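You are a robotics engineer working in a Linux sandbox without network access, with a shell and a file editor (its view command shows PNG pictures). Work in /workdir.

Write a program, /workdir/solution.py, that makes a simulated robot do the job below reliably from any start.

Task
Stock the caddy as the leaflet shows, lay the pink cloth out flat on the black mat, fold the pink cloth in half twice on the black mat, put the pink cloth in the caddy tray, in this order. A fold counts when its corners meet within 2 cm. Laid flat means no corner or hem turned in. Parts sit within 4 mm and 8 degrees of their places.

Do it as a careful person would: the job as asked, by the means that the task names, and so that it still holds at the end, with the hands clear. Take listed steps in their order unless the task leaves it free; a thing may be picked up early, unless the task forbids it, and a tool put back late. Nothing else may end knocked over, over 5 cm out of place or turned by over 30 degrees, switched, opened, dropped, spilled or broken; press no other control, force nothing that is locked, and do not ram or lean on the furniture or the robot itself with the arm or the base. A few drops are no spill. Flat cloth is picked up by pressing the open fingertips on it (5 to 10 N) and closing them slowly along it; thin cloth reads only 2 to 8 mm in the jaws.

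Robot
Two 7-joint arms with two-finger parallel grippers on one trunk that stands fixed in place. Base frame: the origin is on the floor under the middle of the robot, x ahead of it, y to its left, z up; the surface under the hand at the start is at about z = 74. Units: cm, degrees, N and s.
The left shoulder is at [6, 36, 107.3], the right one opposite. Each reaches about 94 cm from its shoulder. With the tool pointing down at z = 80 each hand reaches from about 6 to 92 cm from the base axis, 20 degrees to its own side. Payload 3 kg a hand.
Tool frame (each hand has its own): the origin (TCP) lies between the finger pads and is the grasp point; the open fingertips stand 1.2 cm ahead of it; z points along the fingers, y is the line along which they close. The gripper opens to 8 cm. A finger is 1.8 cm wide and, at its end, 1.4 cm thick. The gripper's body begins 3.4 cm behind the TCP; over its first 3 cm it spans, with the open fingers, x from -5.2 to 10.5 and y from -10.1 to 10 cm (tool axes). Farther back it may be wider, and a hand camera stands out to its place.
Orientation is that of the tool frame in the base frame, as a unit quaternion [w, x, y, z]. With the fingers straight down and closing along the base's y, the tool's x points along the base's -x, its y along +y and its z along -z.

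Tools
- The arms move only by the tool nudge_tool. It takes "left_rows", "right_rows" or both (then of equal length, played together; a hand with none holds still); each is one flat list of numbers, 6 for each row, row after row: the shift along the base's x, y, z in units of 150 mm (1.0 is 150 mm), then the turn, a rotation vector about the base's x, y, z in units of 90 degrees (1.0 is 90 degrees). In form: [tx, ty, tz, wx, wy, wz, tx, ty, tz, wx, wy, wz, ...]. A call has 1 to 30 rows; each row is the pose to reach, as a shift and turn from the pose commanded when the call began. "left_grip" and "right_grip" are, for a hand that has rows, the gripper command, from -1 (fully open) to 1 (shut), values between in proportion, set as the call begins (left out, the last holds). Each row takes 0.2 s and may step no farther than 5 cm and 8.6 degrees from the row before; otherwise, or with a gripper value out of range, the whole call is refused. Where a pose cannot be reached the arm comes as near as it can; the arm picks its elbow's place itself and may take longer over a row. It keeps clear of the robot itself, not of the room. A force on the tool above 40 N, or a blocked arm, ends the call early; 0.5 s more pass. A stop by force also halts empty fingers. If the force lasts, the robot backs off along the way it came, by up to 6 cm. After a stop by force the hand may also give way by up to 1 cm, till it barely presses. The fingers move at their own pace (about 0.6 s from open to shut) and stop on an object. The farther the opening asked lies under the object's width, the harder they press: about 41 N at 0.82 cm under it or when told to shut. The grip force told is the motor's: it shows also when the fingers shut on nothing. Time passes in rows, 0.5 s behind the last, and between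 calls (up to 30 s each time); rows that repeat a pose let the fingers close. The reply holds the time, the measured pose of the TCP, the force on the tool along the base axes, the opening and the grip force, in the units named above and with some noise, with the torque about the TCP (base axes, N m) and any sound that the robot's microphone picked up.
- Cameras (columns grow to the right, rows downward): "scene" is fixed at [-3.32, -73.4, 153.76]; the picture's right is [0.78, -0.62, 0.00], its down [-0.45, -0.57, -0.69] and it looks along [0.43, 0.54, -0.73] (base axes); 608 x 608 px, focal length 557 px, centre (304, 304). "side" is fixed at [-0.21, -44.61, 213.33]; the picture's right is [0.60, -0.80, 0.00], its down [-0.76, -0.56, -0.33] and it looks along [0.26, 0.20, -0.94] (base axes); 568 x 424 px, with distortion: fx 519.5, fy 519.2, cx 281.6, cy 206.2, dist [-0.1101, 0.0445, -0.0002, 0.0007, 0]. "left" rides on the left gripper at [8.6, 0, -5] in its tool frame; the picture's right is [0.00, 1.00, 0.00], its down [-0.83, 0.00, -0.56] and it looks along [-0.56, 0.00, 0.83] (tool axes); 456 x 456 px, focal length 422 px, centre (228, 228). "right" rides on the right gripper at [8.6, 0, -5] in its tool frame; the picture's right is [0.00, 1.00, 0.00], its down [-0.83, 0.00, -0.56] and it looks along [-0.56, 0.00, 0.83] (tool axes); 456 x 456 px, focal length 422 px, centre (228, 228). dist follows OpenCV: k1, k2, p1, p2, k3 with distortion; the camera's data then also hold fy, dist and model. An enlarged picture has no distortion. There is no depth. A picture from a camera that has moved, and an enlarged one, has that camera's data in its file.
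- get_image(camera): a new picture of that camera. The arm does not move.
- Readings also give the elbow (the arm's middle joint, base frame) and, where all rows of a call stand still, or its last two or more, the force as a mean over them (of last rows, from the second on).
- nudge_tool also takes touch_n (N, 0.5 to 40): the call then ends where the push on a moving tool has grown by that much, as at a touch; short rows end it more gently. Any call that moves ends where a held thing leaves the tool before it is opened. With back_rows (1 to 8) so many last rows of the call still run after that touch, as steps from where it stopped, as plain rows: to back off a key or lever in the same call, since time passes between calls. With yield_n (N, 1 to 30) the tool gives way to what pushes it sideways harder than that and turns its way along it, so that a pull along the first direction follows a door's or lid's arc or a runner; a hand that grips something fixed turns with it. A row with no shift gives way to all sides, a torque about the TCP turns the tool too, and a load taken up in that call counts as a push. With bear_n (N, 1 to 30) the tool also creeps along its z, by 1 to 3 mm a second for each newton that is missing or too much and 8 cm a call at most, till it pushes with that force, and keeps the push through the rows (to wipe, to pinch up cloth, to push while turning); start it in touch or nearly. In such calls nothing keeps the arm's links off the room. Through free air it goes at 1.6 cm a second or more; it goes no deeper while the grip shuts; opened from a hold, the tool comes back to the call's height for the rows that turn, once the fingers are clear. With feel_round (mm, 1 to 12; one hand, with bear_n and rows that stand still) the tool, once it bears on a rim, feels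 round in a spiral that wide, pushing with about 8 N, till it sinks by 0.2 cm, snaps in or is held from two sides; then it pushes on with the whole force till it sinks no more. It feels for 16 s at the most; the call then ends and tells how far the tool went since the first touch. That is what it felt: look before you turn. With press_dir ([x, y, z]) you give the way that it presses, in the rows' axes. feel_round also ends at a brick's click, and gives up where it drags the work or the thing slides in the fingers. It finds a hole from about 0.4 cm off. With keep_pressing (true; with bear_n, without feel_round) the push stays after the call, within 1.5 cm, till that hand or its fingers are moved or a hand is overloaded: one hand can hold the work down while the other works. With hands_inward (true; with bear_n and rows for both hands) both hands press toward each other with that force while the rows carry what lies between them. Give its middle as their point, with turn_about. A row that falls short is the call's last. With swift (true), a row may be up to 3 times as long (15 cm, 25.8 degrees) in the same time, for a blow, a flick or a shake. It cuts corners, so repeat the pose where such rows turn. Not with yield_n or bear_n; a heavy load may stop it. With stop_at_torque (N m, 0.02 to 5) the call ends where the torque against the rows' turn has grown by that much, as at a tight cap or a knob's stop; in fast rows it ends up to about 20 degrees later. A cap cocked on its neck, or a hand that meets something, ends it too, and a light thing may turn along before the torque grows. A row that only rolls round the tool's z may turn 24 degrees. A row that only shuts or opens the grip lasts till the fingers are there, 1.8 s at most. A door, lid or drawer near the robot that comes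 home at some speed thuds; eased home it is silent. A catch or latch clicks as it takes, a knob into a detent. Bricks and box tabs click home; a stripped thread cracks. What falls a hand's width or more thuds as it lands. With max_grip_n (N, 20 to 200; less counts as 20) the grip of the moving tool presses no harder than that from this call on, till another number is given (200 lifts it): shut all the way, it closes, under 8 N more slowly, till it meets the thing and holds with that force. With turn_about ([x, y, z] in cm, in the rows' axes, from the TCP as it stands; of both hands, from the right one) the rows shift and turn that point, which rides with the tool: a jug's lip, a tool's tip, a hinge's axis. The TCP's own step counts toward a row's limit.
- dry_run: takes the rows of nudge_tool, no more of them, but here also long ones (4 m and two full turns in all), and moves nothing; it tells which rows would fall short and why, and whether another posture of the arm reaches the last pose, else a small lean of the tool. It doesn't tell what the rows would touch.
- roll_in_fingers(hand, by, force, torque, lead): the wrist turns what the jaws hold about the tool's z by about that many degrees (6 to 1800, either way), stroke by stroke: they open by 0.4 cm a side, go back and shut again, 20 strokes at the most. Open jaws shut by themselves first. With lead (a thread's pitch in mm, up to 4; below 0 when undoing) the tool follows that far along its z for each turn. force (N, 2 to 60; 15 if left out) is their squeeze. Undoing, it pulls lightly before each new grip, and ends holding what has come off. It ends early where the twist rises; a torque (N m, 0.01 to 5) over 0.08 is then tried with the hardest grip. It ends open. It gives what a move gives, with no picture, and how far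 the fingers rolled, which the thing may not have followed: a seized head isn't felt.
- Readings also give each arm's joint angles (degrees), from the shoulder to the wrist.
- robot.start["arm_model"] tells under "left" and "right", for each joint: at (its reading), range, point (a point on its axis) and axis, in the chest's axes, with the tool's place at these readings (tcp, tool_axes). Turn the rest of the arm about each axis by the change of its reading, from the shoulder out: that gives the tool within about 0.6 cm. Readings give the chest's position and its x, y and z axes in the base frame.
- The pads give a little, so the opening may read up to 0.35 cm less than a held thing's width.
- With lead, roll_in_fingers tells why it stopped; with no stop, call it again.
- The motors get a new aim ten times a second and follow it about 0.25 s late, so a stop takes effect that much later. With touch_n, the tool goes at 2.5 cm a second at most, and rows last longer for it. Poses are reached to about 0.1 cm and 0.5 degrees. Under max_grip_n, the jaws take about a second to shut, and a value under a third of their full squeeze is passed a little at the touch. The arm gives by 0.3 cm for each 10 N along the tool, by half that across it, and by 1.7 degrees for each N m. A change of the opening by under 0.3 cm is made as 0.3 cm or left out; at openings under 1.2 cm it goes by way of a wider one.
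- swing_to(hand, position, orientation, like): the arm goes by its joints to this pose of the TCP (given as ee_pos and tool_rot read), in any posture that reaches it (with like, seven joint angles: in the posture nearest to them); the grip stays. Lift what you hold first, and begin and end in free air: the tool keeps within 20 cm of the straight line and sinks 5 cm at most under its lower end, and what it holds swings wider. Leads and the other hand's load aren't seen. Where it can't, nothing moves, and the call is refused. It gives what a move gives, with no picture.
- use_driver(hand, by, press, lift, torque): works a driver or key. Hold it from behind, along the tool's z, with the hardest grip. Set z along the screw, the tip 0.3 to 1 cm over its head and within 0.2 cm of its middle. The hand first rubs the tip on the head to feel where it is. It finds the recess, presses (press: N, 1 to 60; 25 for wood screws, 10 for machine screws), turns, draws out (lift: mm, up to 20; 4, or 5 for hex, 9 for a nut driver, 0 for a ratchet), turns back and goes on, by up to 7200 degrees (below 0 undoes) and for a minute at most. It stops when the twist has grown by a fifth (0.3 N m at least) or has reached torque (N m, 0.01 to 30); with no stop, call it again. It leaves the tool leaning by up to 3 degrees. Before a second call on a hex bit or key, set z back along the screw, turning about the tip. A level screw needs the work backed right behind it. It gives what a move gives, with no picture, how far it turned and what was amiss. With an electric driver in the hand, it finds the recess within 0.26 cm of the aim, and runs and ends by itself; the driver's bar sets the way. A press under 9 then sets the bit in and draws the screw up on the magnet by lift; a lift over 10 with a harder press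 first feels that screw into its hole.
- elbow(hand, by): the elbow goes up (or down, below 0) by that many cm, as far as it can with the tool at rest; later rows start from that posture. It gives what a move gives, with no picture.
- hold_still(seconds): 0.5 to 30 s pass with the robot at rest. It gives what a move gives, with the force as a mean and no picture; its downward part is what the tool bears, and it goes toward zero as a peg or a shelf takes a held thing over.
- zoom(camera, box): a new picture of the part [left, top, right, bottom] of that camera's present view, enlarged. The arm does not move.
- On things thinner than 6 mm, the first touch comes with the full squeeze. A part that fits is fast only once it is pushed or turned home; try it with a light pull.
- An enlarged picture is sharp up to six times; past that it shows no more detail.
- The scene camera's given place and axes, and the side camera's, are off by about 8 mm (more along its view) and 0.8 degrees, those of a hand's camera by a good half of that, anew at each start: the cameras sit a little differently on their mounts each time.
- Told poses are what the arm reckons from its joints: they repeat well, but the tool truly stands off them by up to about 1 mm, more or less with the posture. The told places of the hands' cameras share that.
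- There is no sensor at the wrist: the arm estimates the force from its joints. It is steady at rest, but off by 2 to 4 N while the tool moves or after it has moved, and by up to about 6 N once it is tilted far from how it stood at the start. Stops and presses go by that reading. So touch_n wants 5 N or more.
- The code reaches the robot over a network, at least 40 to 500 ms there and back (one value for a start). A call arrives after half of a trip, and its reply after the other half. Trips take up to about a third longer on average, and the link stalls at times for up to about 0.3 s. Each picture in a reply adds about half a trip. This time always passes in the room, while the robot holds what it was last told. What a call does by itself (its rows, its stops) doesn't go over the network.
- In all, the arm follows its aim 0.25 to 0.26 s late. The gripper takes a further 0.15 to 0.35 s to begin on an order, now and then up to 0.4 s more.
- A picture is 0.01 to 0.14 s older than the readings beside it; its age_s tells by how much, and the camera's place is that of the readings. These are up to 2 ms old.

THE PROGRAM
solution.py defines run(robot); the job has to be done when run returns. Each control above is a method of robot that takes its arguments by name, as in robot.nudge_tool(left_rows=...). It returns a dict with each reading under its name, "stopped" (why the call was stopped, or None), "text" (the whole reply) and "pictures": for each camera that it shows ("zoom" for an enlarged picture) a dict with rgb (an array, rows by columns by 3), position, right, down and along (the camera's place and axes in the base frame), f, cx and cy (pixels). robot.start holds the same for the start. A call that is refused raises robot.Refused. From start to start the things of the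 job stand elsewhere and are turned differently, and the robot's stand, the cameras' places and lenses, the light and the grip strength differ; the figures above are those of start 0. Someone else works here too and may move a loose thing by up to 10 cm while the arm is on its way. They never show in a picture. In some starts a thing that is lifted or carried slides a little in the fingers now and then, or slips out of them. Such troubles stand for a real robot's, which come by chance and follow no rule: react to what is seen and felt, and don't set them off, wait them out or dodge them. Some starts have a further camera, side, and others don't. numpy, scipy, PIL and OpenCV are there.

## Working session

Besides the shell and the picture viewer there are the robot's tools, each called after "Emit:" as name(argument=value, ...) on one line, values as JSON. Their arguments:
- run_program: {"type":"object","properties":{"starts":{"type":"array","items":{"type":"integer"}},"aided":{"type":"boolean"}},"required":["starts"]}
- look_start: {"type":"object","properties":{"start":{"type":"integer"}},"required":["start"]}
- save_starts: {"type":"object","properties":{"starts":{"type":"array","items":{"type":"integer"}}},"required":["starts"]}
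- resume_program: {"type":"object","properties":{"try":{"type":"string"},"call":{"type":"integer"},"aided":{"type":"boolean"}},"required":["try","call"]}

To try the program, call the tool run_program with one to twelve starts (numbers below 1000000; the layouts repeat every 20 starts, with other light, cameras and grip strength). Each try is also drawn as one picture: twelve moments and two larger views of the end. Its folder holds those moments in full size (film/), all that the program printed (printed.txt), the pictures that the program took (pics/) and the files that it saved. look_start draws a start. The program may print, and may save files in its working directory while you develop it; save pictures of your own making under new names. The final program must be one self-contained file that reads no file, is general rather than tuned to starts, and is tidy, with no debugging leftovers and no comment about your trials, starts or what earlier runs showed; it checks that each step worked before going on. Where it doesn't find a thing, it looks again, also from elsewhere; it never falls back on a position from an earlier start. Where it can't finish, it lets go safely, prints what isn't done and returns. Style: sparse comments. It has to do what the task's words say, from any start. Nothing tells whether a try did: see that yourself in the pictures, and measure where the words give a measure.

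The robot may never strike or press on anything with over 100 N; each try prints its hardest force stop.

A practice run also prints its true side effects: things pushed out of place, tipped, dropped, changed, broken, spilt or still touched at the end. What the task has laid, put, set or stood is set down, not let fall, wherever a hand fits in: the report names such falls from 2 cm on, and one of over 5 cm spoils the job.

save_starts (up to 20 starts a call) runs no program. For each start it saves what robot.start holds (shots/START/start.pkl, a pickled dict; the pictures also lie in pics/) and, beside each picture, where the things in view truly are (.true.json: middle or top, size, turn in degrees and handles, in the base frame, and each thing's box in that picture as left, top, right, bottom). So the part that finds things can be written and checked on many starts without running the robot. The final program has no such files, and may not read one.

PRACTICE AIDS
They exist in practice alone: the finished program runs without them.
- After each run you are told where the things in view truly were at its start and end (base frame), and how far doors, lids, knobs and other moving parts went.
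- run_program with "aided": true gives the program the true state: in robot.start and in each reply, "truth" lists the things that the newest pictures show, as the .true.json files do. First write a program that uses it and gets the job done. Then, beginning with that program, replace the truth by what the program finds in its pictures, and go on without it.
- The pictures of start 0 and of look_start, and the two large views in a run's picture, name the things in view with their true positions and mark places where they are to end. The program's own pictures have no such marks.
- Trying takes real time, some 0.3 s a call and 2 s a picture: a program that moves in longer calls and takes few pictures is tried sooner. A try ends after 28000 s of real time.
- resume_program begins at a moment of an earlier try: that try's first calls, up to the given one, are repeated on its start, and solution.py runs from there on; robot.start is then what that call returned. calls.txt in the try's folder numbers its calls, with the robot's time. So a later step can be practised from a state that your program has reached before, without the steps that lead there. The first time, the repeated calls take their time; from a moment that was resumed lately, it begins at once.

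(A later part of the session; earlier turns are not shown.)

View /workdir/v/dark7.png

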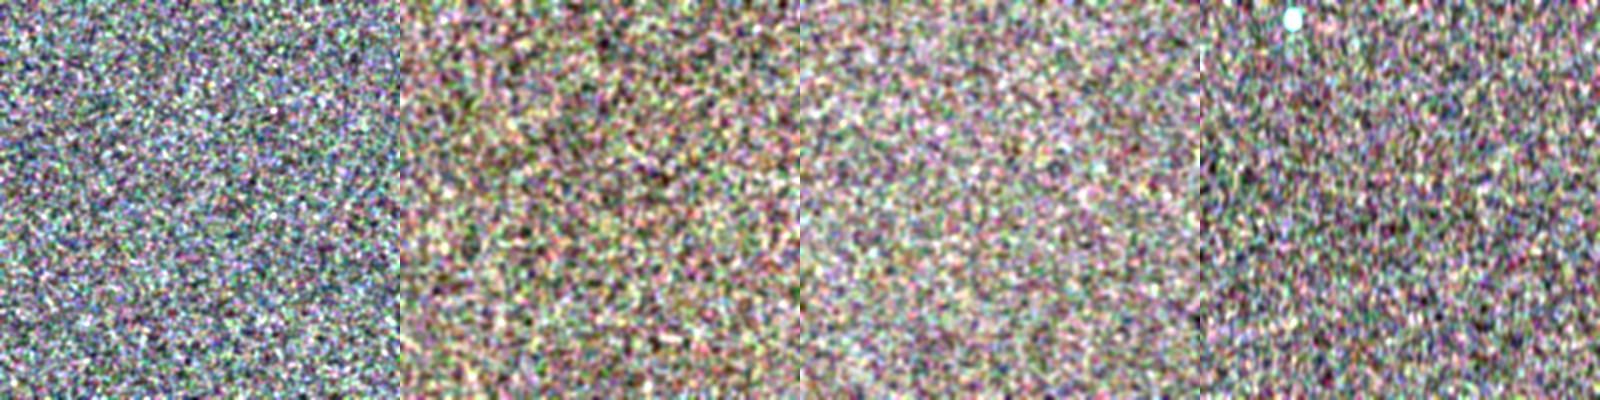

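Emit:
save_starts(starts=[27,47,67,87,107,20,21,22,23,24,25,26,28,29,30,31,32,33,34,35])

```text
shots/27: start.pkl, pics/000_scene.true.json, pics/000_right.true.json, pics/000_left.true.json, pics/000_side.true.json
shots/47: start.pkl, pics/000_scene.true.json, pics/000_right.true.json, pics/000_left.true.json, pics/000_side.true.json
shots/67: start.pkl, pics/000_scene.true.json, pics/000_right.true.json, pics/000_left.true.json, pics/000_side.true.json
shots/87: start.pkl, pics/000_scene.true.json, pics/000_right.true.json, pics/000_left.true.json, pics/000_side.true.json
shots/107: start.pkl, pics/000_scene.true.json, pics/000_right.true.json, pics/000_left.true.json, pics/000_side.true.json
shots/20: start.pkl, pics/000_scene.true.json, pics/000_right.true.json, pics/000_left.true.json, pics/000_side.true.json
shots/21: start.pkl, pics/000_scene.true.json, pics/000_right.true.json, pics/000_left.true.json, pics/000_side.true.json
shots/22: start.pkl, pics/000_scene.true.json, pics/000_right.true.json, pics/000_left.true.json, pics/000_side.true.json
shots/23: start.pkl, pics/000_scene.true.json, pics/000_right.true.json, pics/000_left.true.json, pics/000_side.true.json
shots/24: start.pkl, pics/000_scene.true.json, pics/000_right.true.json, pics/000_left.true.json, pics/000_side.true.json
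shots/25: start.pkl, pics/000_scene.true.json, pics/000_right.true.json, pics/000_left.true.json, pics/000_side.true.json
shots/26: start.pkl, pics/000_scene.true.json, pics/000_right.true.json, pics/000_left.true.json, pics/000_side.true.json
shots/28: start.pkl, pics/000_scene.true.json, pics/000_right.true.json, pics/000_left.true.json, pics/000_side.true.json
shots/29: start.pkl, pics/000_scene.true.json, pics/000_right.true.json, pics/000_left.true.json, pics/000_side.true.json
shots/30: start.pkl, pics/000_scene.true.json, pics/000_right.true.json, pics/000_left.true.json, pics/000_side.true.json
shots/31: start.pkl, pics/000_scene.true.json, pics/000_right.true.json, pics/000_left.true.json, pics/000_side.true.json
shots/32: start.pkl, pics/000_scene.true.json, pics/000_right.true.json, pics/000_left.true.json, pics/000_side.true.json
shots/33: start.pkl, pics/000_scene.true.json, pics/000_right.true.json, pics/000_left.true.json, pics/000_side.true.json
shots/34: start.pkl, pics/000_scene.true.json, pics/000_right.true.json, pics/000_left.true.json, pics/000_side.true.json
shots/35: start.pkl, pics/000_scene.true.json, pics/000_right.true.json, pics/000_left.true.json, pics/000_side.true.json
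```

```bash
cd /workdir; python3 -c "
import pickle, numpy as np, cv2,os,json,glob
for s in sorted(map(int,os.listdir('shots'))):
    d=pickle.load(open(f'shots/{s}/start.pkl','rb'))
    th={}
    for f in glob.glob(f'shots/{s}/pics/*.true.json'):
        for t in json.load(open(f))['things']: th[t['name']]=t
    print(s,[(c,int(p['rgb'].mean())) for c,p in d['pictures'].items()], th['black mat']['top'], th['pink cloth']['centre'],th['glue stick']['centre'])
"
```

```text
0 [('scene', 119), ('right', 87), ('left', 92), ('side', 132)] [48.2, -8.0, 74.3] [56.8, 28.4, 76.0] [34.1, -53.5, 78.6]
1 [('scene', 121), ('right', 86), ('left', 75), ('side', 120)] [58.2, -8.0, 74.3] [59.4, 19.9, 75.9] [39.0, -36.9, 78.6]
2 [('scene', 106), ('right', 105), ('left', 91), ('side', 127)] [63.2, 7.0, 74.3] [69.0, 41.4, 76.0] [48.9, -42.6, 78.6]
3 [('scene', 136), ('right', 95), ('left', 94), ('side', 118)] [68.2, 12.0, 74.3] [67.2, 41.3, 76.0] [48.6, -15.5, 78.6]
4 [('scene', 136), ('right', 91), ('left', 100), ('side', 156)] [63.2, 7.0, 74.3] [59.5, 41.2, 76.4] [43.8, -9.8, 78.6]
5 [('scene', 109), ('right', 68), ('left', 111), ('side', 111)] [53.2, 17.0, 74.3] [55.7, 44.9, 76.2] [36.9, -26.8, 78.6]
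6 [('scene', 111), ('right', 83), ('left', 70), ('side', 116)] [58.2, -13.0, 74.3] [64.7, 13.4, 76.0] [41.1, -42.9, 78.6]
7 [('scene', 1), ('right', 0), ('left', 1), ('side', 1)] [48.2, 2.0, 74.3] [48.8, 38.3, 75.7] [31.8, -38.9, 78.6]
8 [('scene', 110), ('right', 82), ('left', 68), ('side', 102)] [58.2, 7.0, 74.3] [64.2, 33.8, 75.9] [39.1, -22.6, 78.6]
9 [('scene', 126), ('right', 96), ('left', 98), ('side', 116)] [53.2, 7.0, 74.3] [58.5, 40.2, 76.4] [40.4, -20.5, 78.6]
10 [('scene', 101), ('right', 82), ('left', 83), ('side', 104)] [53.2, 7.0, 74.3] [57.5, 40.9, 75.9] [33.4, -16.0, 78.6]
11 [('scene', 120), ('right', 99), ('left', 74), ('side', 128)] [53.2, -3.0, 74.3] [59.3, 31.3, 76.0] [40.1, -34.3, 78.6]
12 [('scene', 130), ('right', 91), ('left', 72), ('side', 128)] [53.2, -23.0, 74.3] [60.9, 9.3, 76.1] [40.2, -55.0, 78.6]
13 [('scene', 104), ('right', 89), ('left', 67), ('side', 96)] [53.2, -13.0, 74.3] [55.7, 14.3, 76.0] [38.2, -45.1, 78.6]
14 [('scene', 118), ('right', 74), ('left', 94), ('side', 122)] [63.2, -8.0, 74.3] [69.0, 18.8, 75.9] [51.5, -30.4, 78.6]
15 [('scene', 120), ('right', 87), ('left', 80), ('side', 124)] [58.2, -13.0, 74.3] [59.0, 19.0, 75.9] [55.1, -68.3, 78.6]
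16 [('scene', 113), ('right', 91), ('left', 87), ('side', 112)] [58.2, 2.0, 74.3] [58.8, 36.7, 76.3] [46.1, -28.6, 78.6]
17 [('scene', 107), ('right', 79), ('left', 76), ('side', 106)] [58.2, -8.0, 74.3] [62.8, 27.9, 76.0] [42.1, -39.6, 78.6]
18 [('scene', 114), ('right', 119), ('left', 86), ('side', 108)] [63.2, -3.0, 74.3] [72.9, 22.7, 75.9] [44.5, -31.7, 78.6]
19 [('scene', 123), ('right', 101), ('left', 90), ('side', 120)] [53.2, 7.0, 74.3] [61.7, 38.1, 76.0] [33.4, -17.8, 78.6]
20 [('scene', 126), ('right', 86), ('left', 96), ('side', 137)] [48.2, -8.0, 74.3] [56.8, 28.4, 76.0] [34.1, -53.5, 78.6]
21 [('scene', 101), ('right', 123), ('left', 70), ('side', 117)] [58.2, -8.0, 74.3] [59.4, 19.9, 75.9] [39.0, -36.9, 78.6]
22 [('scene', 135), ('right', 100), ('left', 108), ('side', 145)] [63.2, 7.0, 74.3] [69.0, 41.4, 76.0] [48.9, -42.6, 78.6]
23 [('scene', 123), ('right', 112), ('left', 122), ('side', 135)] [68.2, 12.0, 74.3] [67.2, 41.3, 76.0] [48.6, -15.5, 78.6]
24 [('scene', 139), ('right', 100), ('left', 104), ('side', 134)] [63.2, 7.0, 74.3] [59.5, 41.2, 76.4] [43.8, -9.8, 78.6]
25 [('scene', 113), ('right', 90), ('left', 104), ('side', 93)] [53.2, 17.0, 74.3] [55.7, 44.9, 76.2] [36.9, -26.8, 78.6]
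26 [('scene', 134), ('right', 127), ('left', 99), ('side', 128)] [58.2, -13.0, 74.3] [64.7, 13.4, 76.0] [41.1, -42.9, 78.6]
27 [('scene', 117), ('right', 84), ('left', 92), ('side', 101)] [48.2, 2.0, 74.3] [48.8, 38.3, 75.7] [31.8, -38.9, 78.6]
28 [('scene', 124), ('right', 88), ('left', 80), ('side', 121)] [58.2, 7.0, 74.3] [64.2, 33.8, 75.9] [39.1, -22.6, 78.6]
29 [('scene', 117), ('right', 94), ('left', 76), ('side', 121)] [53.2, 7.0, 74.3] [58.5, 40.2, 76.4] [40.4, -20.5, 78.6]
30 [('scene', 120), ('right', 98), ('left', 107), ('side', 129)] [53.2, 7.0, 74.3] [57.5, 40.9, 75.9] [33.4, -16.0, 78.6]
31 [('scene', 123), ('right', 125), ('left', 93), ('side', 128)] [53.2, -3.0, 74.3] [59.3, 31.3, 76.0] [40.1, -34.3, 78.6]
32 [('scene', 127), ('right', 77), ('left', 88), ('side', 124)] [53.2, -23.0, 74.3] [60.9, 9.3, 76.1] [40.2, -55.0, 78.6]
33 [('scene', 107), ('right', 129), ('left', 91), ('side', 132)] [53.2, -13.0, 74.3] [55.7, 14.3, 76.0] [38.2, -45.1, 78.6]
34 [('scene', 105), ('right', 73), ('left', 92), ('side', 104)] [63.2, -8.0, 74.3] [69.0, 18.8, 75.9] [51.5, -30.4, 78.6]
35 [('scene', 119), ('right', 106), ('left', 93), ('side', 113)] [58.2, -13.0, 74.3] [59.0, 19.0, 75.9] [55.1, -68.3, 78.6]
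47 [('scene', 98), ('right', 87), ('left', 64), ('side', 107)] [48.2, 2.0, 74.3] [48.8, 38.3, 75.7] [31.8, -38.9, 78.6]
67 [('scene', 110), ('right', 96), ('left', 73), ('side', 109)] [48.2, 2.0, 74.3] [48.8, 38.3, 75.7] [31.8, -38.9, 78.6]
87 [('scene', 108), ('right', 90), ('left', 80), ('side', 107)] [48.2, 2.0, 74.3] [48.8, 38.3, 75.7] [31.8, -38.9, 78.6]
107 [('scene', 99), ('right', 42), ('left', 95), ('side', 109)] [48.2, 2.0, 74.3] [48.8, 38.3, 75.7] [31.8, -38.9, 78.6]
```

View /workdir/v/leaf.png

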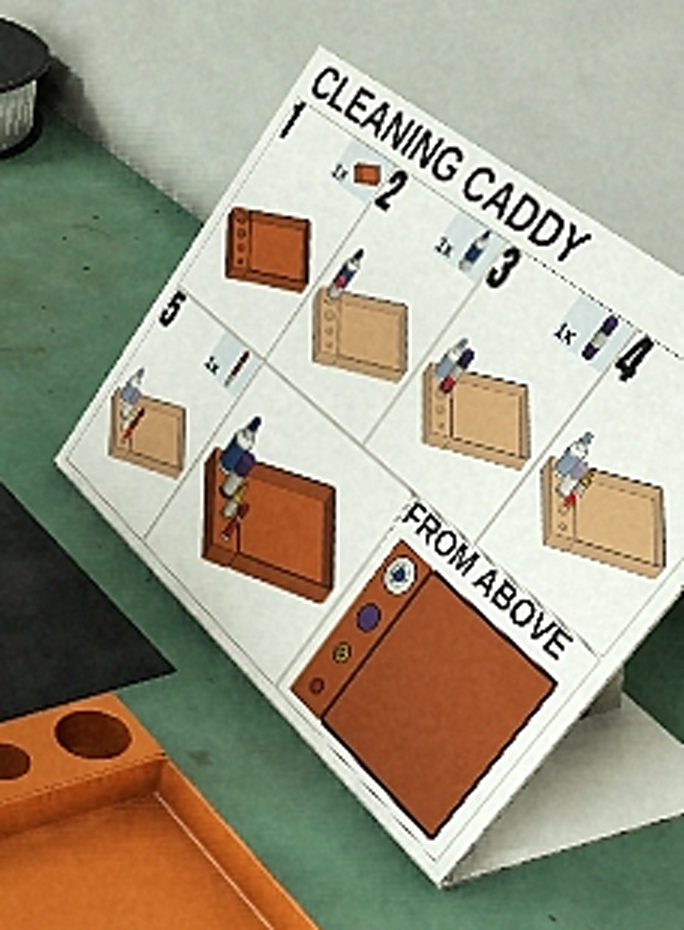

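```bash
cd /workdir
cat > solution.py <<'EOF'
import numpy as np, time, os, sys
from scipy.spatial.transform import Rotation as R

def rot(q): return R.from_quat([q[1],q[2],q[3],q[0]])
DOWN=rot([0,0,1,0])
def run(robot):
    print(os.getcwd(), sys.version, dir(robot))
    st=robot.start
    tr={t['name']:t for t in st['truth']}
    print(tr['pink cloth'])
    cur={h:(np.array(st[h+'_ee_pos']),rot(st[h+'_tool_rot'])) for h in('left','right')}
    def move(h,p,r=DOWN,step=4.,**kw):
        p0,r0=cur[h]; d=np.array(p)-p0; w=(r*r0.inv()).as_rotvec(degrees=True)
        n=int(max(1,np.ceil(np.linalg.norm(d)/step),np.ceil(np.linalg.norm(w)/8)))
        rows=[]
        for i in range(1,n+1): rows+=list(d*i/n/15)+list(w*i/n/90)
        t=time.time()
        o=robot.nudge_tool(**{h+'_rows':[float(x) for x in rows]},**kw)
        print('wall',time.time()-t,list(o['pictures']),o['stopped']); print(o['text'])
        cur[h]=(np.array(p,float),r) if not o['stopped'] else (np.array(o[h+'_ee_pos']),r)
        return o
    c=np.array(tr['pink cloth']['centre'])
    o=move('left',[c[0]-15,c[1],108])
    print(o.keys())
    t=time.time();o=robot.get_image(camera='left');print(time.time()-t,o['text'],o.keys())
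    t=time.time();o=robot.zoom(camera='left',box=[100,50,356,306]);print(time.time()-t,o['text'],{k:(v if k!='rgb' else v.shape) for k,v in o['pictures']['zoom'].items()})
    k=np.array(tr['pink cloth']['own_corners'][2])
    d=c-k; d[2]=0; d/=np.linalg.norm(d)
    p=k+d*2.
    move('left',[p[0],p[1],84],left_grip=-0.0)
    robot.get_image(camera='left')
    move('left',[p[0],p[1],76.5])
    move('left',[p[0],p[1],74.5],step=0.5,touch_n=6)
    o=robot.nudge_tool(left_rows=[0.]*6*8,left_grip=1,bear_n=7);print(o['text'])
    cur['left']=(np.array(o['left_ee_pos']),DOWN)
    robot.get_image(camera='left')
    move('left',[p[0]-10,p[1]-10,125])
    o=robot.hold_still(seconds=2);print(o['text'])
    o=robot.get_image(camera='scene');print(o['truth'])
    robot.get_image(camera='left')
    robot.get_image(camera='side')
EOF
```

```text
(no output)
```

Emit:
run_program(starts=[0], aided=true)

```text
start 0: the program ran to its end; ended at 21 s after 14 calls; force stops 0; side effects: none; picture: runs/003_start0/film.png
truly, at the start (base frame, cm): spray bottle middle [41.8, -59.6, 79.7], turned 163.0 degrees; glue stick middle [34.1, -53.5, 78.6], turned 84.0 degrees; oil dropper middle [36.2, -37.7, 78.4], turned -85.0 degrees; tube of nozzle needles middle [34.7, -31.7, 78.3], turned -90.0 degrees; pink cloth middle [56.8, 28.4, 76.0], its own corners [[45.3, 24.0, 74.1], [56.9, 26.7, 74.1], [64.9, 39.3, 74.1], [56.2, 21.8, 74.1]], 25% lying open; black mat top [48.2, -8.0, 74.3], turned -90.0 degrees; caddy tray top [49.7, -44.5, 74.7], turned -90.0 degrees; leaflet middle [81.2, -15.0, 87.3], turned -97.0 degrees; cleaning caddy middle [49.7, -41.8, 75.6], turned -90.0 degrees
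truly, at the end (base frame, cm): spray bottle middle [41.8, -59.6, 79.7], turned 163.0 degrees; glue stick middle [34.1, -53.5, 78.6], turned 84.0 degrees; oil dropper middle [36.2, -37.7, 78.4], turned -85.0 degrees; tube of nozzle needles middle [34.7, -31.7, 78.3], turned -90.0 degrees; pink cloth middle [56.9, 28.9, 76.0], its own corners [[45.3, 24.0, 74.1], [57.1, 27.0, 74.1], [64.7, 39.8, 74.1], [57.2, 21.8, 74.2]], 26% lying open; black mat top [48.2, -8.0, 74.3], turned -90.0 degrees; caddy tray top [49.7, -44.5, 74.7], turned -90.0 degrees; cleaning caddy middle [49.7, -41.8, 75.6], turned -90.0 degrees
t_gripper_force: 32.2
left_joint angles: [17.4, -13.5, -6.5, 107.5, -1.6, 85.8, 11.2]
left_elbow: [6.78, 36.69, 139.91]
right_ee_pos: [41.46, -41.9, 108.15]
right_tool_rot: [-0.001, -0.002, 1.0, 0.0]
right_contact_force: [0.4, -1.9, 0.5]
right_torque: [0.19, 0.05, -0.13]
right_width: 7.99
right_gripper_force: 0.1
right_joint angles: [-9.2, -34.3, -0.3, 150.0, -0.2, 64.5, -9.4]
right_elbow: [-4.9, -34.31, 138.01]
left joints allow a turn about the tool's z of: [220.0, -110.0]
chest position: [0.02, 0.02, 107.28]
chest axes: [[1.0, 0.0, -0.0002], [0.0, 1.0, -0.0001], [0.0002, 0.0001, 1.0]]
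time: 19.9
left_ee_pos: [53.7, 27.69, 124.73]
left_tool_rot: [0.0, 0.0, 1.0, 0.0]
left_contact_force: [-0.5, 0.0, -1.9]
left_mean force: [-0.53, -0.07, -1.98]
left_torque: [0.06, 0.05, -0.01]
left_width: 0.0
left_gripper_force: 31.7
left_joint angles: [17.4, -13.4, -6.5, 107.4, -1.5, 86.0, 11.2]
left_elbow: [6.92, 36.68, 139.89]
right_ee_pos: [41.44, -41.91, 108.16]
right_tool_rot: [-0.001, -0.002, 1.0, 0.0]
right_contact_force: [0.6, -1.8, 0.5]
right_mean force: [0.42, -1.73, 0.63]
right_torque: [0.24, 0.06, -0.12]
right_width: 7.99
right_gripper_force: 0.1
right_joint angles: [-9.2, -34.3, -0.3, 150.0, -0.2, 64.5, -9.4]
right_elbow: [-4.9, -34.31, 138.01]
chest position: [0.0, 0.01, 107.28]
chest axes: [[1.0, 0.0, 0.0], [0.0, 1.0, 0.0], [0.0, 0.0, 1.0]]
[{'name': 'spray bottle', 'centre': [41.8, -59.6, 79.7], 'size': [3.8, 3.8, 11.5], 'yaw': 163.0, 'tilt': 0, 'foot_top_z': [74.0, 85.5]}, {'name': 'glue stick', 'centre': [34.1, -53.5, 78.6], 'size': [2.7, 2.7, 9.2], 'yaw': 84.0, 'tilt': 0, 'foot_top_z': [74.0, 83.2]}, {'name': 'oil dropper', 'centre': [36.2, -37.7, 78.4], 'size': [1.9, 1.9, 8.8], 'yaw': -85.0, 'tilt': 0, 'foot_top_z': [74.0, 82.8]}, {'name': 'tube of nozzle needles', 'centre': [34.7, -31.7, 78.3], 'size': [1.5, 1.5, 8.6], 'yaw': -90.0, 'tilt': 0, 'foot_top_z': [74.0, 82.6]}, {'name': 'pink cloth', 'centre': [56.9, 28.9, 76.0], 'corners': [[64.7, 39.8, 74.1], [44.8, 24.6, 75.3], [45.3, 24.0, 74.1], [69.4, 32.1, 77.0]], 'top_z': 79.2, 'own_corners': [[45.3, 24.0, 74.1], [57.1, 27.0, 74.1], [64.7, 39.8, 74.1], [57.2, 21.8, 74.2]], 'lies_open': 0.26}, {'name': 'black mat', 'top': [48.2, -8.0, 74.3], 'size': [36.0, 36.0], 'yaw': -90.0}, {'name': 'caddy tray', 'top': [49.7, -44.5, 74.7], 'size': [18.6, 18.6], 'yaw': -90.0}, {'name': 'cleaning caddy', 'centre':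 [49.7, -41.8, 75.6], 'size': [25.0, 19.6, 3.3], 'yaw': -90.0, 'tilt': 0, 'foot_top_z': [74.0, 77.3]}]
```

```bash
cd /workdir; ls runs/003_start0 runs/003_start0/*/; cat runs/003_start0/calls.txt | cut -c1-200; grep -v -E "^(right_|chest|left_elbow|left_joint|left_torque)" runs/003_start0/printed.txt | cut -c1-700 | head -120
```

```text
runs/003_start0:
calls.txt
film
film.png
pics
printed.txt
solution.py

runs/003_start0/film/:
00_0s.png
01_0s.png
02_7s.png
03_7s.png
04_14s.png
05_14s.png
06_20s.png
07_20s.png
08_20s.png
09_20s.png
10_21s.png
11_21s.png

runs/003_start0/pics/:
000_left.json
000_left.png
000_right.json
000_right.png
000_scene.json
000_scene.png
000_side.json
000_side.png
002_left.json
002_left.png
003_zoom.json
003_zoom.png
006_left.json
006_left.png
011_left.json
011_left.png
015_scene.json
015_scene.png
016_left.json
016_left.png
017_side.json
017_side.png
1 3.3 s nudge_tool
2 3.5 s get_image
3 3.8 s zoom
4 7.2 s nudge_tool
5 7.4 s get_image
6 8.8 s nudge_tool
7 10.4 s nudge_tool
8 13.5 s nudge_tool
9 13.7 s get_image
10 17.2 s nudge_tool
11 19.9 s hold_still
12 20.1 s get_image
13 20.4 s get_image
14 20.8 s get_image
/workdir/runs/003_start0 3.13.15 (main, Aug  5 2026, 12:25:43) [GCC 15.3.0] ['Refused', '__class__', '__delattr__', '__dict__', '__dir__', '__doc__', '__eq__', '__firstlineno__', '__format__', '__ge__', '__getattr__', '__getattribute__', '__getstate__', '__gt__', '__hash__', '__init__', '__init_subclass__', '__le__', '__lt__', '__module__', '__ne__', '__new__', '__reduce__', '__reduce_ex__', '__repr__', '__setattr__', '__sizeof__', '__static_attributes__', '__str__', '__subclasshook__', '__weakref__', '_answer', '_n', 'start']
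{'name': 'pink cloth', 'centre': [56.8, 28.4, 76.0], 'corners': [[64.9, 39.3, 74.1], [44.6, 24.8, 75.1], [45.3, 24.0, 74.1], [69.0, 31.0, 77.4]], 'top_z': 79.5, 'own_corners': [[45.3, 24.0, 74.1], [56.9, 26.7, 74.1], [64.9, 39.3, 74.1], [56.2, 21.8, 74.1]], 'lies_open': 0.25}
wall 1.5107710361480713 [] None
time: 3.3
left_ee_pos: [41.85, 28.32, 108.01]
left_tool_rot: [0.0, 0.0, 1.0, 0.0]
left_contact_force: [0.8, -1.3, -0.3]
left_width: 7.99
left_gripper_force: 0.1
left joints allow a turn about the tool's z of: [280.0, -160.0]
dict_keys(['stopped', 'text', 'time', 'left_ee_pos', 'left_tool_rot', 'left_contact_force', 'left_torque', 'left_width', 'left_gripper_force', 'left_joint angles', 'left_elbow', 'right_ee_pos', 'right_tool_rot', 'right_contact_force', 'right_torque', 'right_width', 'right_gripper_force', 'right_joint angles', 'right_elbow', "left joints allow a turn about the tool's z of", 'chest position', 'chest axes', 'truth', 'pictures'])
0.7156383991241455 taken dict_keys(['stopped', 'text', 'taken', 'truth', 'pictures'])
0.7323610782623291 1.78 times; it has an f, cx and cy of its own {'position': array([ 33.19,  28.49, 113.04]), 'right': array([ 5.e-04,  1.e+00, -1.e-03]), 'down': array([8.272e-01, 2.000e-04, 5.620e-01]), 'along': array([ 0.562 , -0.0011, -0.8272]), 'f': 750.9, 'cx': 228.0, 'cy': 317.1, 'age_s': 0.028, 'rgb': (456, 456, 3)}
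wall 2.05479097366333 [] None
time: 7.2
left_ee_pos: [63.69, 37.72, 83.98]
left_tool_rot: [0.0, 0.0, 1.0, 0.0]
left_contact_force: [-0.2, -2.0, -1.3]
left_width: 4.0
left_gripper_force: 0.0
left joints allow a turn about the tool's z of: [240.0, -160.0]
wall 0.9638099670410156 [] None
time: 8.8
left_ee_pos: [63.67, 37.71, 76.5]
left_tool_rot: [-0.001, 0.0, 1.0, 0.0]
left_contact_force: [0.1, -2.1, -0.2]
left_width: 4.0
left_gripper_force: 0.0
left joints allow a turn about the tool's z of: [240.0, -160.0]
wall 1.8108711242675781 [] stopped in row 4 (left hand): the force on the tool changed by as much as was asked; the commanded pose now lies on the row's line, as far along as the tool got
time: 10.4
left_ee_pos: [63.77, 37.68, 75.4]
left_tool_rot: [0.0, 0.0, 1.0, 0.0]
left_contact_force: [0.5, -1.6, 1.4]
left_width: 4.0
left_gripper_force: 0.0
left joints allow a turn about the tool's z of: [240.0, -160.0]
stopped in row 4 (left hand): the force on the tool changed by as much as was asked; the commanded pose now lies on the row's line, as far along as the tool got
time: 13.5
left_ee_pos: [63.69, 37.71, 75.37]
left_tool_rot: [0.001, -0.001, 1.0, 0.0]
left_contact_force: [0.4, -0.8, 7.1]
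left_mean force: [0.41, -0.76, 7.02]
left_width: 0.0
left_gripper_force: 31.9
left joints allow a turn about the tool's z of: [240.0, -160.0]
wall 3.1616523265838623 [] None
time: 17.2
left_ee_pos: [53.7, 27.7, 124.71]
left_tool_rot: [0.001, -0.001, 1.0, 0.0]
left_contact_force: [-0.1, 0.4, -2.0]
left_width: 0.0
left_gripper_force: 32.2
left joints allow a turn about the tool's z of: [220.0, -110.0]
time: 19.9
left_ee_pos: [53.7, 27.69, 124.73]
left_tool_rot: [0.0, 0.0, 1.0, 0.0]
left_contact_force: [-0.5, 0.0, -1.9]
left_mean force: [-0.53, -0.07, -1.98]
left_width: 0.0
left_gripper_force: 31.7
[{'name': 'spray bottle', 'centre': [41.8, -59.6, 79.7], 'size': [3.8, 3.8, 11.5], 'yaw': 163.0, 'tilt': 0, 'foot_top_z': [74.0, 85.5]}, {'name': 'glue stick', 'centre': [34.1, -53.5, 78.6], 'size': [2.7, 2.7, 9.2], 'yaw': 84.0, 'tilt': 0, 'foot_top_z': [74.0, 83.2]}, {'name': 'oil dropper', 'centre': [36.2, -37.7, 78.4], 'size': [1.9, 1.9, 8.8], 'yaw': -85.0, 'tilt': 0, 'foot_top_z': [74.0, 82.8]}, {'name': 'tube of nozzle needles', 'centre': [34.7, -31.7, 78.3], 'size': [1.5, 1.5, 8.6], 'yaw': -90.0, 'tilt': 0, 'foot_top_z': [74.0, 82.6]}, {'name': 'pink cloth', 'centre': [56.9, 28.9, 76.0], 'corners': [[64.7, 39.8, 74.1], [44.8, 24.6, 75.3], [45.3, 24.0, 74.1], [69.4, 32.1, 77.0]], 'top_z
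```

View /workdir/runs/003_start0/film.png

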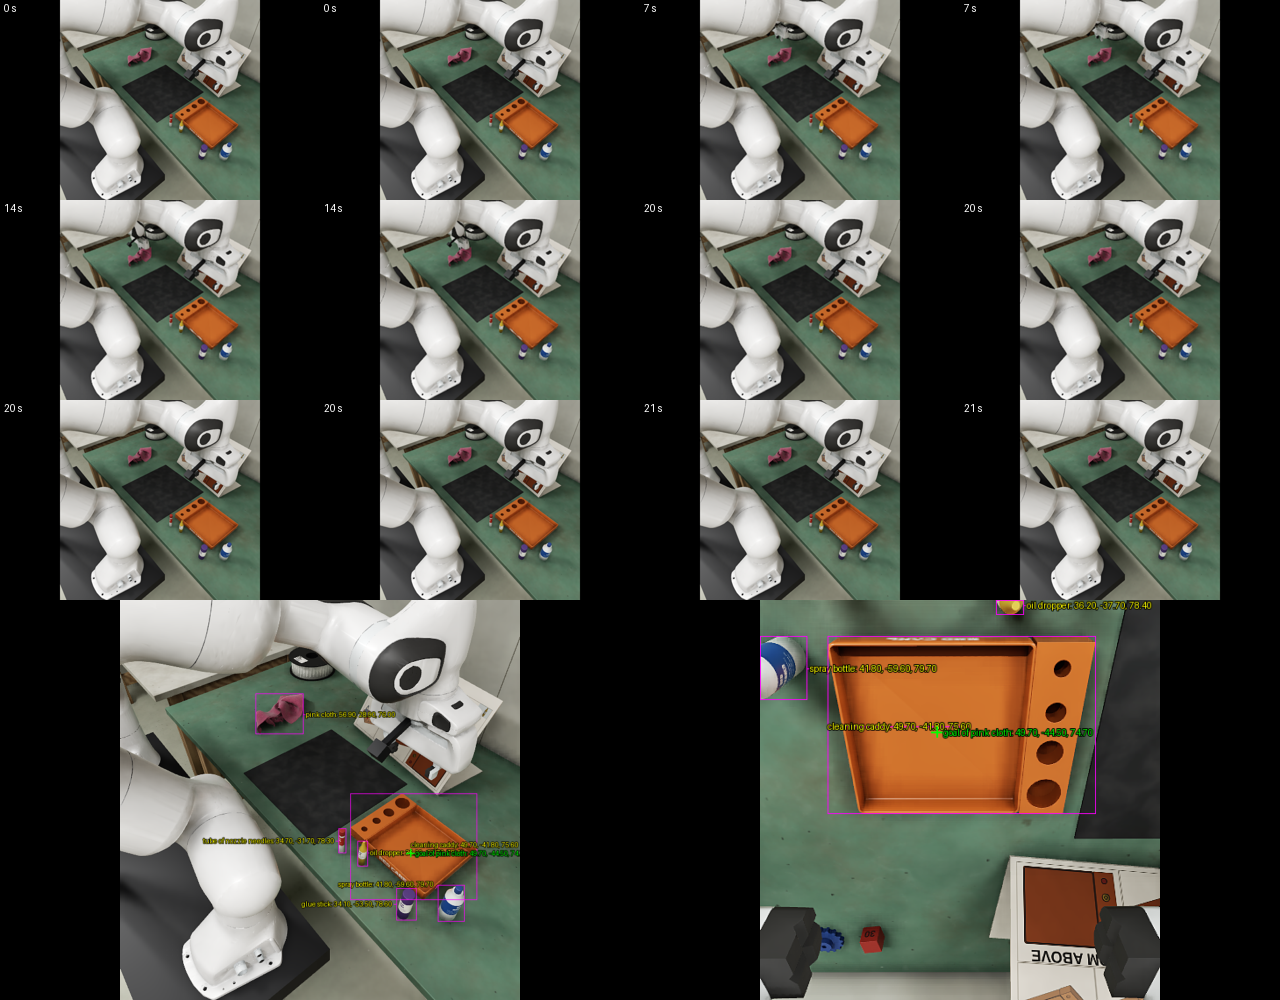

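```bash
cd /workdir; cat > mont.py <<'EOF'
import sys, cv2, numpy as np, os
def mont(files, out, cols=3, size=456):
    ims=[]
    for f in files:
        im=cv2.imread(f); h,w=im.shape[:2]; s=size/max(h,w)
        im=cv2.resize(im,(int(round(w*s)),int(round(h*s))),interpolation=cv2.INTER_AREA if s<1 else cv2.INTER_CUBIC)
        c=np.zeros((size,size,3),np.uint8); c[:im.shape[0],:im.shape[1]]=im
        cv2.putText(c,os.path.basename(f)[:-4],(4,14),0,.5,(0,255,255),1); ims.append(c)
    while len(ims)%cols: ims.append(np.zeros_like(ims[0]))
    cv2.imwrite(out,np.vstack([np.hstack(ims[i:i+cols]) for i in range(0,len(ims),cols)]))
if __name__=='__main__':
    mont(sys.argv[3:],'/workdir/v/m.png',int(sys.argv[1]),int(sys.argv[2]))
EOF
cd runs/003_start0/pics; python3 /workdir/mont.py 2 456 002_left.png 003_zoom.png 006_left.png 011_left.png
```

```text
(no output)
```

View /workdir/v/m.png

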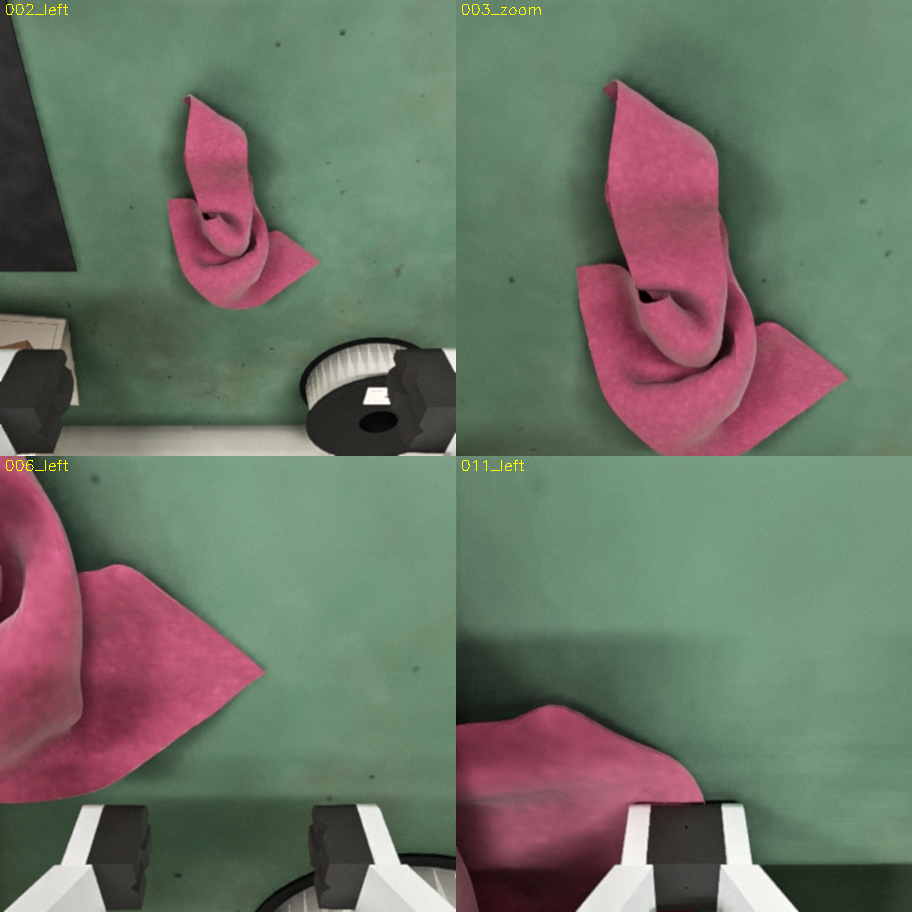

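```bash
cd /workdir; mkdir -p src; cat > src/xlib.py <<'EOF'
import numpy as np, time, pickle
from scipy.spatial.transform import Rotation as R, Slerp
np.set_printoptions(precision=2,suppress=True,linewidth=200)
A=np.array
def rot(q): return R.from_quat([q[1],q[2],q[3],q[0]])
DOWN=rot([0,0,1,0])
def down(yaw=0,pitch=0,roll=0):
    # yaw about base z; pitch>0 tips the fingers toward the heading (+x at yaw 0)
    return R.from_euler('z',yaw,degrees=True)*R.from_euler('y',-pitch,degrees=True)*R.from_euler('x',roll,degrees=True)*DOWN
def unit(v): v=A(v,float); return v/np.linalg.norm(v)
def ang(v): return np.degrees(np.arctan2(v[1],v[0]))
def wrap(a,m=360): return (a+m/2)%m-m/2
H=('left','right')
class X:
    def __init__(s,robot):
        s.r=robot; s.o=robot.start; s.cmd={}; s.n=0
        if 'left_ee_pos' not in s.o: s.o=robot.hold_still(seconds=0.5)
        for h in H: s.sync(h)
        s.tr={t['name']:t for t in robot.start.get('truth',[])}
    def pos(s,h): return A(s.o[h+'_ee_pos'],float)
    def ori(s,h): return rot(s.o[h+'_tool_rot'])
    def w(s,h): return s.o[h+'_width']
    def f(s,h): return A(s.o[h+'_contact_force'])
    def sync(s,h): s.cmd[h]=(s.pos(h),s.ori(h))
    def take(s,o):
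        if 'left_ee_pos' in o: s.o=o
        for t in o.get('truth',[]): s.tr[t['name']]=t
        return o
    def path(s,paths,step=4.,astep=8.,grip=None,quiet=False,**kw):
        n=len(next(iter(paths.values()))); pts={h:[] for h in paths}
        cur={h:s.cmd[h] for h in paths}
        for i in range(n):
            nxt={h:(cur[h][0] if paths[h][i][0] is None else A(paths[h][i][0],float),cur[h][1] if paths[h][i][1] is None else paths[h][i][1]) for h in paths}
            k=1
            for h in paths:
                k=max(k,int(np.ceil(np.linalg.norm(nxt[h][0]-cur[h][0])/step-1e-6)),int(np.ceil(np.degrees((nxt[h][1]*cur[h][1].inv()).magnitude())/astep-1e-6)))
            for h in paths:
                w=(nxt[h][1]*cur[h][1].inv()).as_rotvec()
                for j in range(1,k+1): pts[h].append((cur[h][0]+(nxt[h][0]-cur[h][0])*j/k,R.from_rotvec(w*j/k)*cur[h][1]))
            cur=nxt
        N=len(next(iter(pts.values()))); i=0
        while i<N:
            j=i+1
            while j<N and j-i<30 and all((pts[h][j][1]*s.cmd[h][1].inv()).magnitude()<2.9 for h in paths): j+=1
            a=dict(kw)
            for h in paths:
                p0,r0=s.cmd[h]
                a[h+'_rows']=[float(x) for p,r in pts[h][i:j] for x in list((p-p0)/15)+list((r*r0.inv()).as_rotvec(degrees=True)/90)]
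                if grip is not None and i==0:
                    g=grip[h] if isinstance(grip,dict) else grip
                    a[h+'_grip']=float(np.clip(1-g/4,-1,1))
            o=s.take(s.r.nudge_tool(**a))
            for h in paths:
                s.cmd[h]=pts[h][j-1]
                e=np.linalg.norm(s.pos(h)-s.cmd[h][0]); ea=np.degrees((s.ori(h)*s.cmd[h][1].inv()).magnitude())
                if o['stopped'] or 'bear_n' in kw or e>0.6 or ea>4:
                    if not o['stopped'] and 'bear_n' not in kw: print('  SHORT',h,round(e,2),round(ea,1),s.o[h+'_joint angles'],o['text'].split('time:')[0])
                    s.cmd[h]=(s.pos(h),s.cmd[h][1] if ea<3 else s.ori(h))
            if o['stopped']:
                if 'touch_n' not in kw: print('  STOP',o['stopped'])
                break
            i=j
        return o
    def go(s,h,p=None,r=None,**kw): return s.path({h:[(p,r)]},**kw)
    def by(s,h,d,r=None,**kw): return s.go(h,s.cmd[h][0]+A(d),r,**kw)
    def grip(s,hs,g,rows=1,**kw):
        hs=[hs] if isinstance(hs,str) else hs
        return s.path({h:[(None,None)]*rows for h in hs},grip=g,**kw)
    def img(s,c):
        o=s.take(s.r.get_image(camera=c)); return o['pictures'][c]
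    def wait(s,t=1): return s.take(s.r.hold_still(seconds=t))
    def corners(s): return A(s.tr['pink cloth']['own_corners'])
    def show(s,tag=''):
        c=s.tr['pink cloth']
        print(tag,'t',s.o['time'],'|',' '.join(f"{h[0]} {s.pos(h)} w{s.w(h)} f{s.f(h)}" for h in H),'|',c['own_corners'],c['lies_open'],c['top_z'])
    def pinch(s,h,p,r,opening=3.,force=7,slow=True,z0=77.):
        s.go(h,[p[0],p[1],max(z0+5,s.cmd[h][0][2])],r,grip=opening)
        s.go(h,[p[0],p[1],z0])
        s.go(h,[p[0],p[1],74.8],step=0.5,touch_n=5)
        s.grip(h,opening,rows=3,bear_n=force)
        print('   down',s.pos(h),s.f(h))
        if slow:
            for g in np.arange(opening-0.7,1.1,-0.7): s.grip(h,g,rows=1,bear_n=force)
        s.grip(h,0,rows=6,bear_n=force)
        print('   shut',s.pos(h),s.f(h),s.w(h))
EOF
cat > mk.sh <<'EOF'
#!/bin/bash
# usage: mk.sh file...   concatenates into solution.py
cat "$@" > /workdir/solution.py
EOF
chmod +x mk.sh
cat > src/e.py <<'EOF'
def run(robot):
    x=X(robot)
    c=A(x.tr['pink cloth']['centre']); k=x.corners()[2]
    d=unit([0.05,-1,0])
    p=k+d*3.
    x.go('right',[35,-45,115])
    x.pinch('left',p,down(90),opening=2.6)
    x.img('left')
    x.by('left',[0,0,6],step=2); x.img('left'); x.show()
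    x.go('left',[50,15,122],down(0)); x.wait(1)
    x.img('scene');x.img('side'); x.img('left'); x.show()
EOF
./mk.sh src/xlib.py src/e.py
```

```text
(no output)
```

Emit:
run_program(starts=[0], aided=true)

```text
start 0: the program ran to its end; ended at 28 s after 16 calls; force stops 0; side effects: none; picture: runs/004_start0/film.png
truly, at the start (base frame, cm): spray bottle middle [41.8, -59.6, 79.7], turned 163.0 degrees; glue stick middle [34.1, -53.5, 78.6], turned 84.0 degrees; oil dropper middle [36.2, -37.7, 78.4], turned -85.0 degrees; tube of nozzle needles middle [34.7, -31.7, 78.3], turned -90.0 degrees; pink cloth middle [56.8, 28.4, 76.0], its own corners [[45.3, 24.0, 74.1], [56.9, 26.7, 74.1], [64.9, 39.3, 74.1], [56.2, 21.8, 74.1]], 25% lying open; black mat top [48.2, -8.0, 74.3], turned -90.0 degrees; caddy tray top [49.7, -44.5, 74.7], turned -90.0 degrees; leaflet middle [81.2, -15.0, 87.3], turned -97.0 degrees; cleaning caddy middle [49.7, -41.8, 75.6], turned -90.0 degrees
truly, at the end (base frame, cm): spray bottle middle [41.8, -59.6, 79.7], turned 163.0 degrees; glue stick middle [34.1, -53.5, 78.6], turned 84.0 degrees; oil dropper middle [36.2, -37.7, 78.4], turned -85.0 degrees; tube of nozzle needles middle [34.7, -31.7, 78.3], turned -90.0 degrees; pink cloth middle [57.0, 28.3, 76.0], its own corners [[45.3, 24.0, 74.1], [56.9, 26.7, 74.1], [65.6, 39.2, 74.3], [57.3, 21.0, 74.2]], 27% lying open; black mat top [48.2, -8.0, 74.3], turned -90.0 degrees; caddy tray top [49.7, -44.5, 74.7], turned -90.0 degrees; cleaning caddy middle [49.7, -41.8, 75.6], turned -90.0 degrees
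   down [65.09 36.31 75.39] [ 0.8 -2.5  6.7]
   shut [65.1  36.29 75.39] [-0.5 -3.   7.9] 0.11
 t 21.2 | l [64.98 36.33 80.92] w0.07 f[ 0.7 -0.7 -2.8] r [ 35.01 -44.98 115.02] w7.99 f[ 0.4 -1.   0.3] | [[45.3, 24.0, 74.1], [56.9, 26.7, 74.1], [65.6, 39.2, 74.3], [57.3, 21.0, 74.2]] 0.27 79.1
 t 26.6 | l [ 49.89  15.03 121.62] w0.07 f[ 0.6 -1.1  0.2] r [ 34.99 -44.99 115.03] w7.99 f[ 2.1 -0.9  1.3] | [[45.3, 24.0, 74.1], [56.9, 26.7, 74.1], [65.6, 39.2, 74.3], [57.3, 21.0, 74.2]] 0.27 79.1
```

```bash
cd /workdir/runs/004_start0/pics; ls; python3 /workdir/mont.py 2 456 $(ls *left.png | sed -n 2,3p)
```

```text
000_left.json
000_left.png
000_right.json
000_right.png
000_scene.json
000_scene.png
000_side.json
000_side.png
012_left.json
012_left.png
014_left.json
014_left.png
018_scene.json
018_scene.png
019_side.json
019_side.png
020_left.json
020_left.png
```

View /workdir/v/m.png

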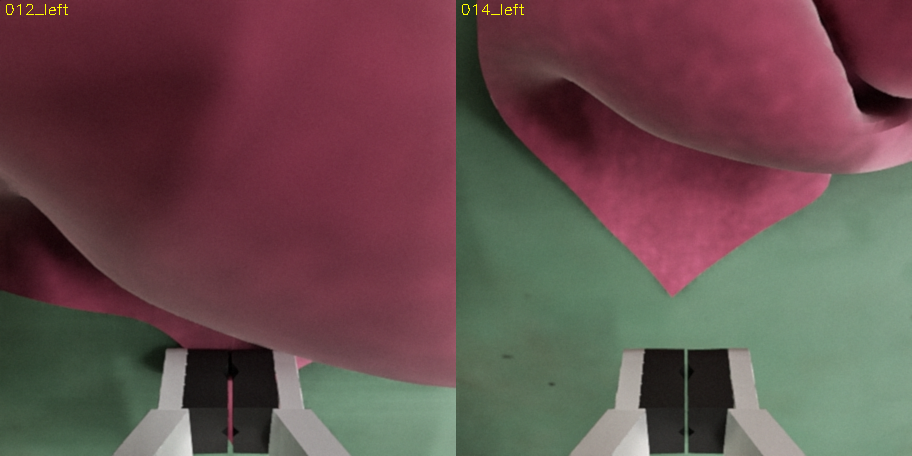

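```bash
cd /workdir; cat > src/e.py <<'EOF'
def run(robot):
    x=X(robot)
    x.go('right',[35,-45,115])
    p=[47.5,25.5]
    x.pinch('left',p,down(0),opening=7,slow=False,z0=80)
    x.img('left')
    x.by('left',[0,0,6],step=2); x.img('left'); x.show()
    x.go('left',[50,10,122],down(0)); x.wait(1)
    x.go('right',[45,-25,105],down(90,30)); x.img('right')
    x.img('scene');x.img('side'); x.img('left'); x.show()
EOF
./mk.sh src/xlib.py src/e.py
```

```text
(no output)
```

Emit:
run_program(starts=[0], aided=true)

```text
start 0: the program ran to its end; ended at 25 s after 16 calls; force stops 0; side effects: care cloth is still touched; picture: runs/005_start0/film.png
truly, at the start (base frame, cm): spray bottle middle [41.8, -59.6, 79.7], turned 163.0 degrees; glue stick middle [34.1, -53.5, 78.6], turned 84.0 degrees; oil dropper middle [36.2, -37.7, 78.4], turned -85.0 degrees; tube of nozzle needles middle [34.7, -31.7, 78.3], turned -90.0 degrees; pink cloth middle [56.8, 28.4, 76.0], its own corners [[45.3, 24.0, 74.1], [56.9, 26.7, 74.1], [64.9, 39.3, 74.1], [56.2, 21.8, 74.1]], 25% lying open; black mat top [48.2, -8.0, 74.3], turned -90.0 degrees; caddy tray top [49.7, -44.5, 74.7], turned -90.0 degrees; leaflet middle [81.2, -15.0, 87.3], turned -97.0 degrees; cleaning caddy middle [49.7, -41.8, 75.6], turned -90.0 degrees
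truly, at the end (base frame, cm): spray bottle middle [41.8, -59.6, 79.7], turned 163.0 degrees; glue stick middle [34.1, -53.5, 78.6], turned 84.0 degrees; oil dropper middle [36.2, -37.7, 78.4], turned -85.0 degrees; tube of nozzle needles middle [34.7, -31.7, 78.3], turned -90.0 degrees; pink cloth middle [53.1, 9.7, 111.2], its own corners [[47.3, 9.2, 122.1], [48.9, 6.9, 105.5], [50.6, 11.7, 93.2], [51.7, 5.3, 104.4]], 12% lying open; black mat top [48.2, -8.0, 74.3], turned -90.0 degrees; caddy tray top [49.7, -44.5, 74.7], turned -90.0 degrees; cleaning caddy middle [49.7, -41.8, 75.6], turned -90.0 degrees; leaflet middle [81.2, -15.0, 87.3], turned -97.0 degrees
   down [47.53 25.48 75.39] [ 0.7 -3.2  7.8]
   shut [47.52 25.48 75.47] [ 0.5 -2.   5.7] 0.3
 t 15.9 | l [47.42 25.54 81.25] w0.3 f[-0.9 -1.1 -1.1] r [ 35.01 -45.   115.02] w7.99 f[ 1.3 -1.8  1.7] | [[44.8, 24.6, 81.6], [56.0, 25.8, 74.2], [63.6, 39.3, 74.1], [57.6, 20.8, 74.1]] 0.26 83.4
 t 24.0 | l [ 49.94  10.06 121.78] w0.3 f[ 0.1 -2.1 -0.9] r [ 44.98 -24.94 104.95] w7.99 f[-0.5 -1.7  0.7] | [[47.3, 9.2, 122.1], [48.8, 6.9, 105.5], [50.5, 11.8, 93.3], [51.7, 5.3, 104.4]] 0.12 124.1
```

```bash
cd /workdir; cat > last.sh <<'EOF'
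#!/bin/bash
# montage of the last run's own pictures: last.sh cols size [pattern]
d=$(ls -d /workdir/runs/* | tail -1); cd $d/pics
python3 /workdir/mont.py $1 $2 $(ls *.png | grep -v '^000' | grep -E "${3:-.}")
EOF
chmod +x last.sh; ./last.sh 3 400
```

```text
(no output)
```

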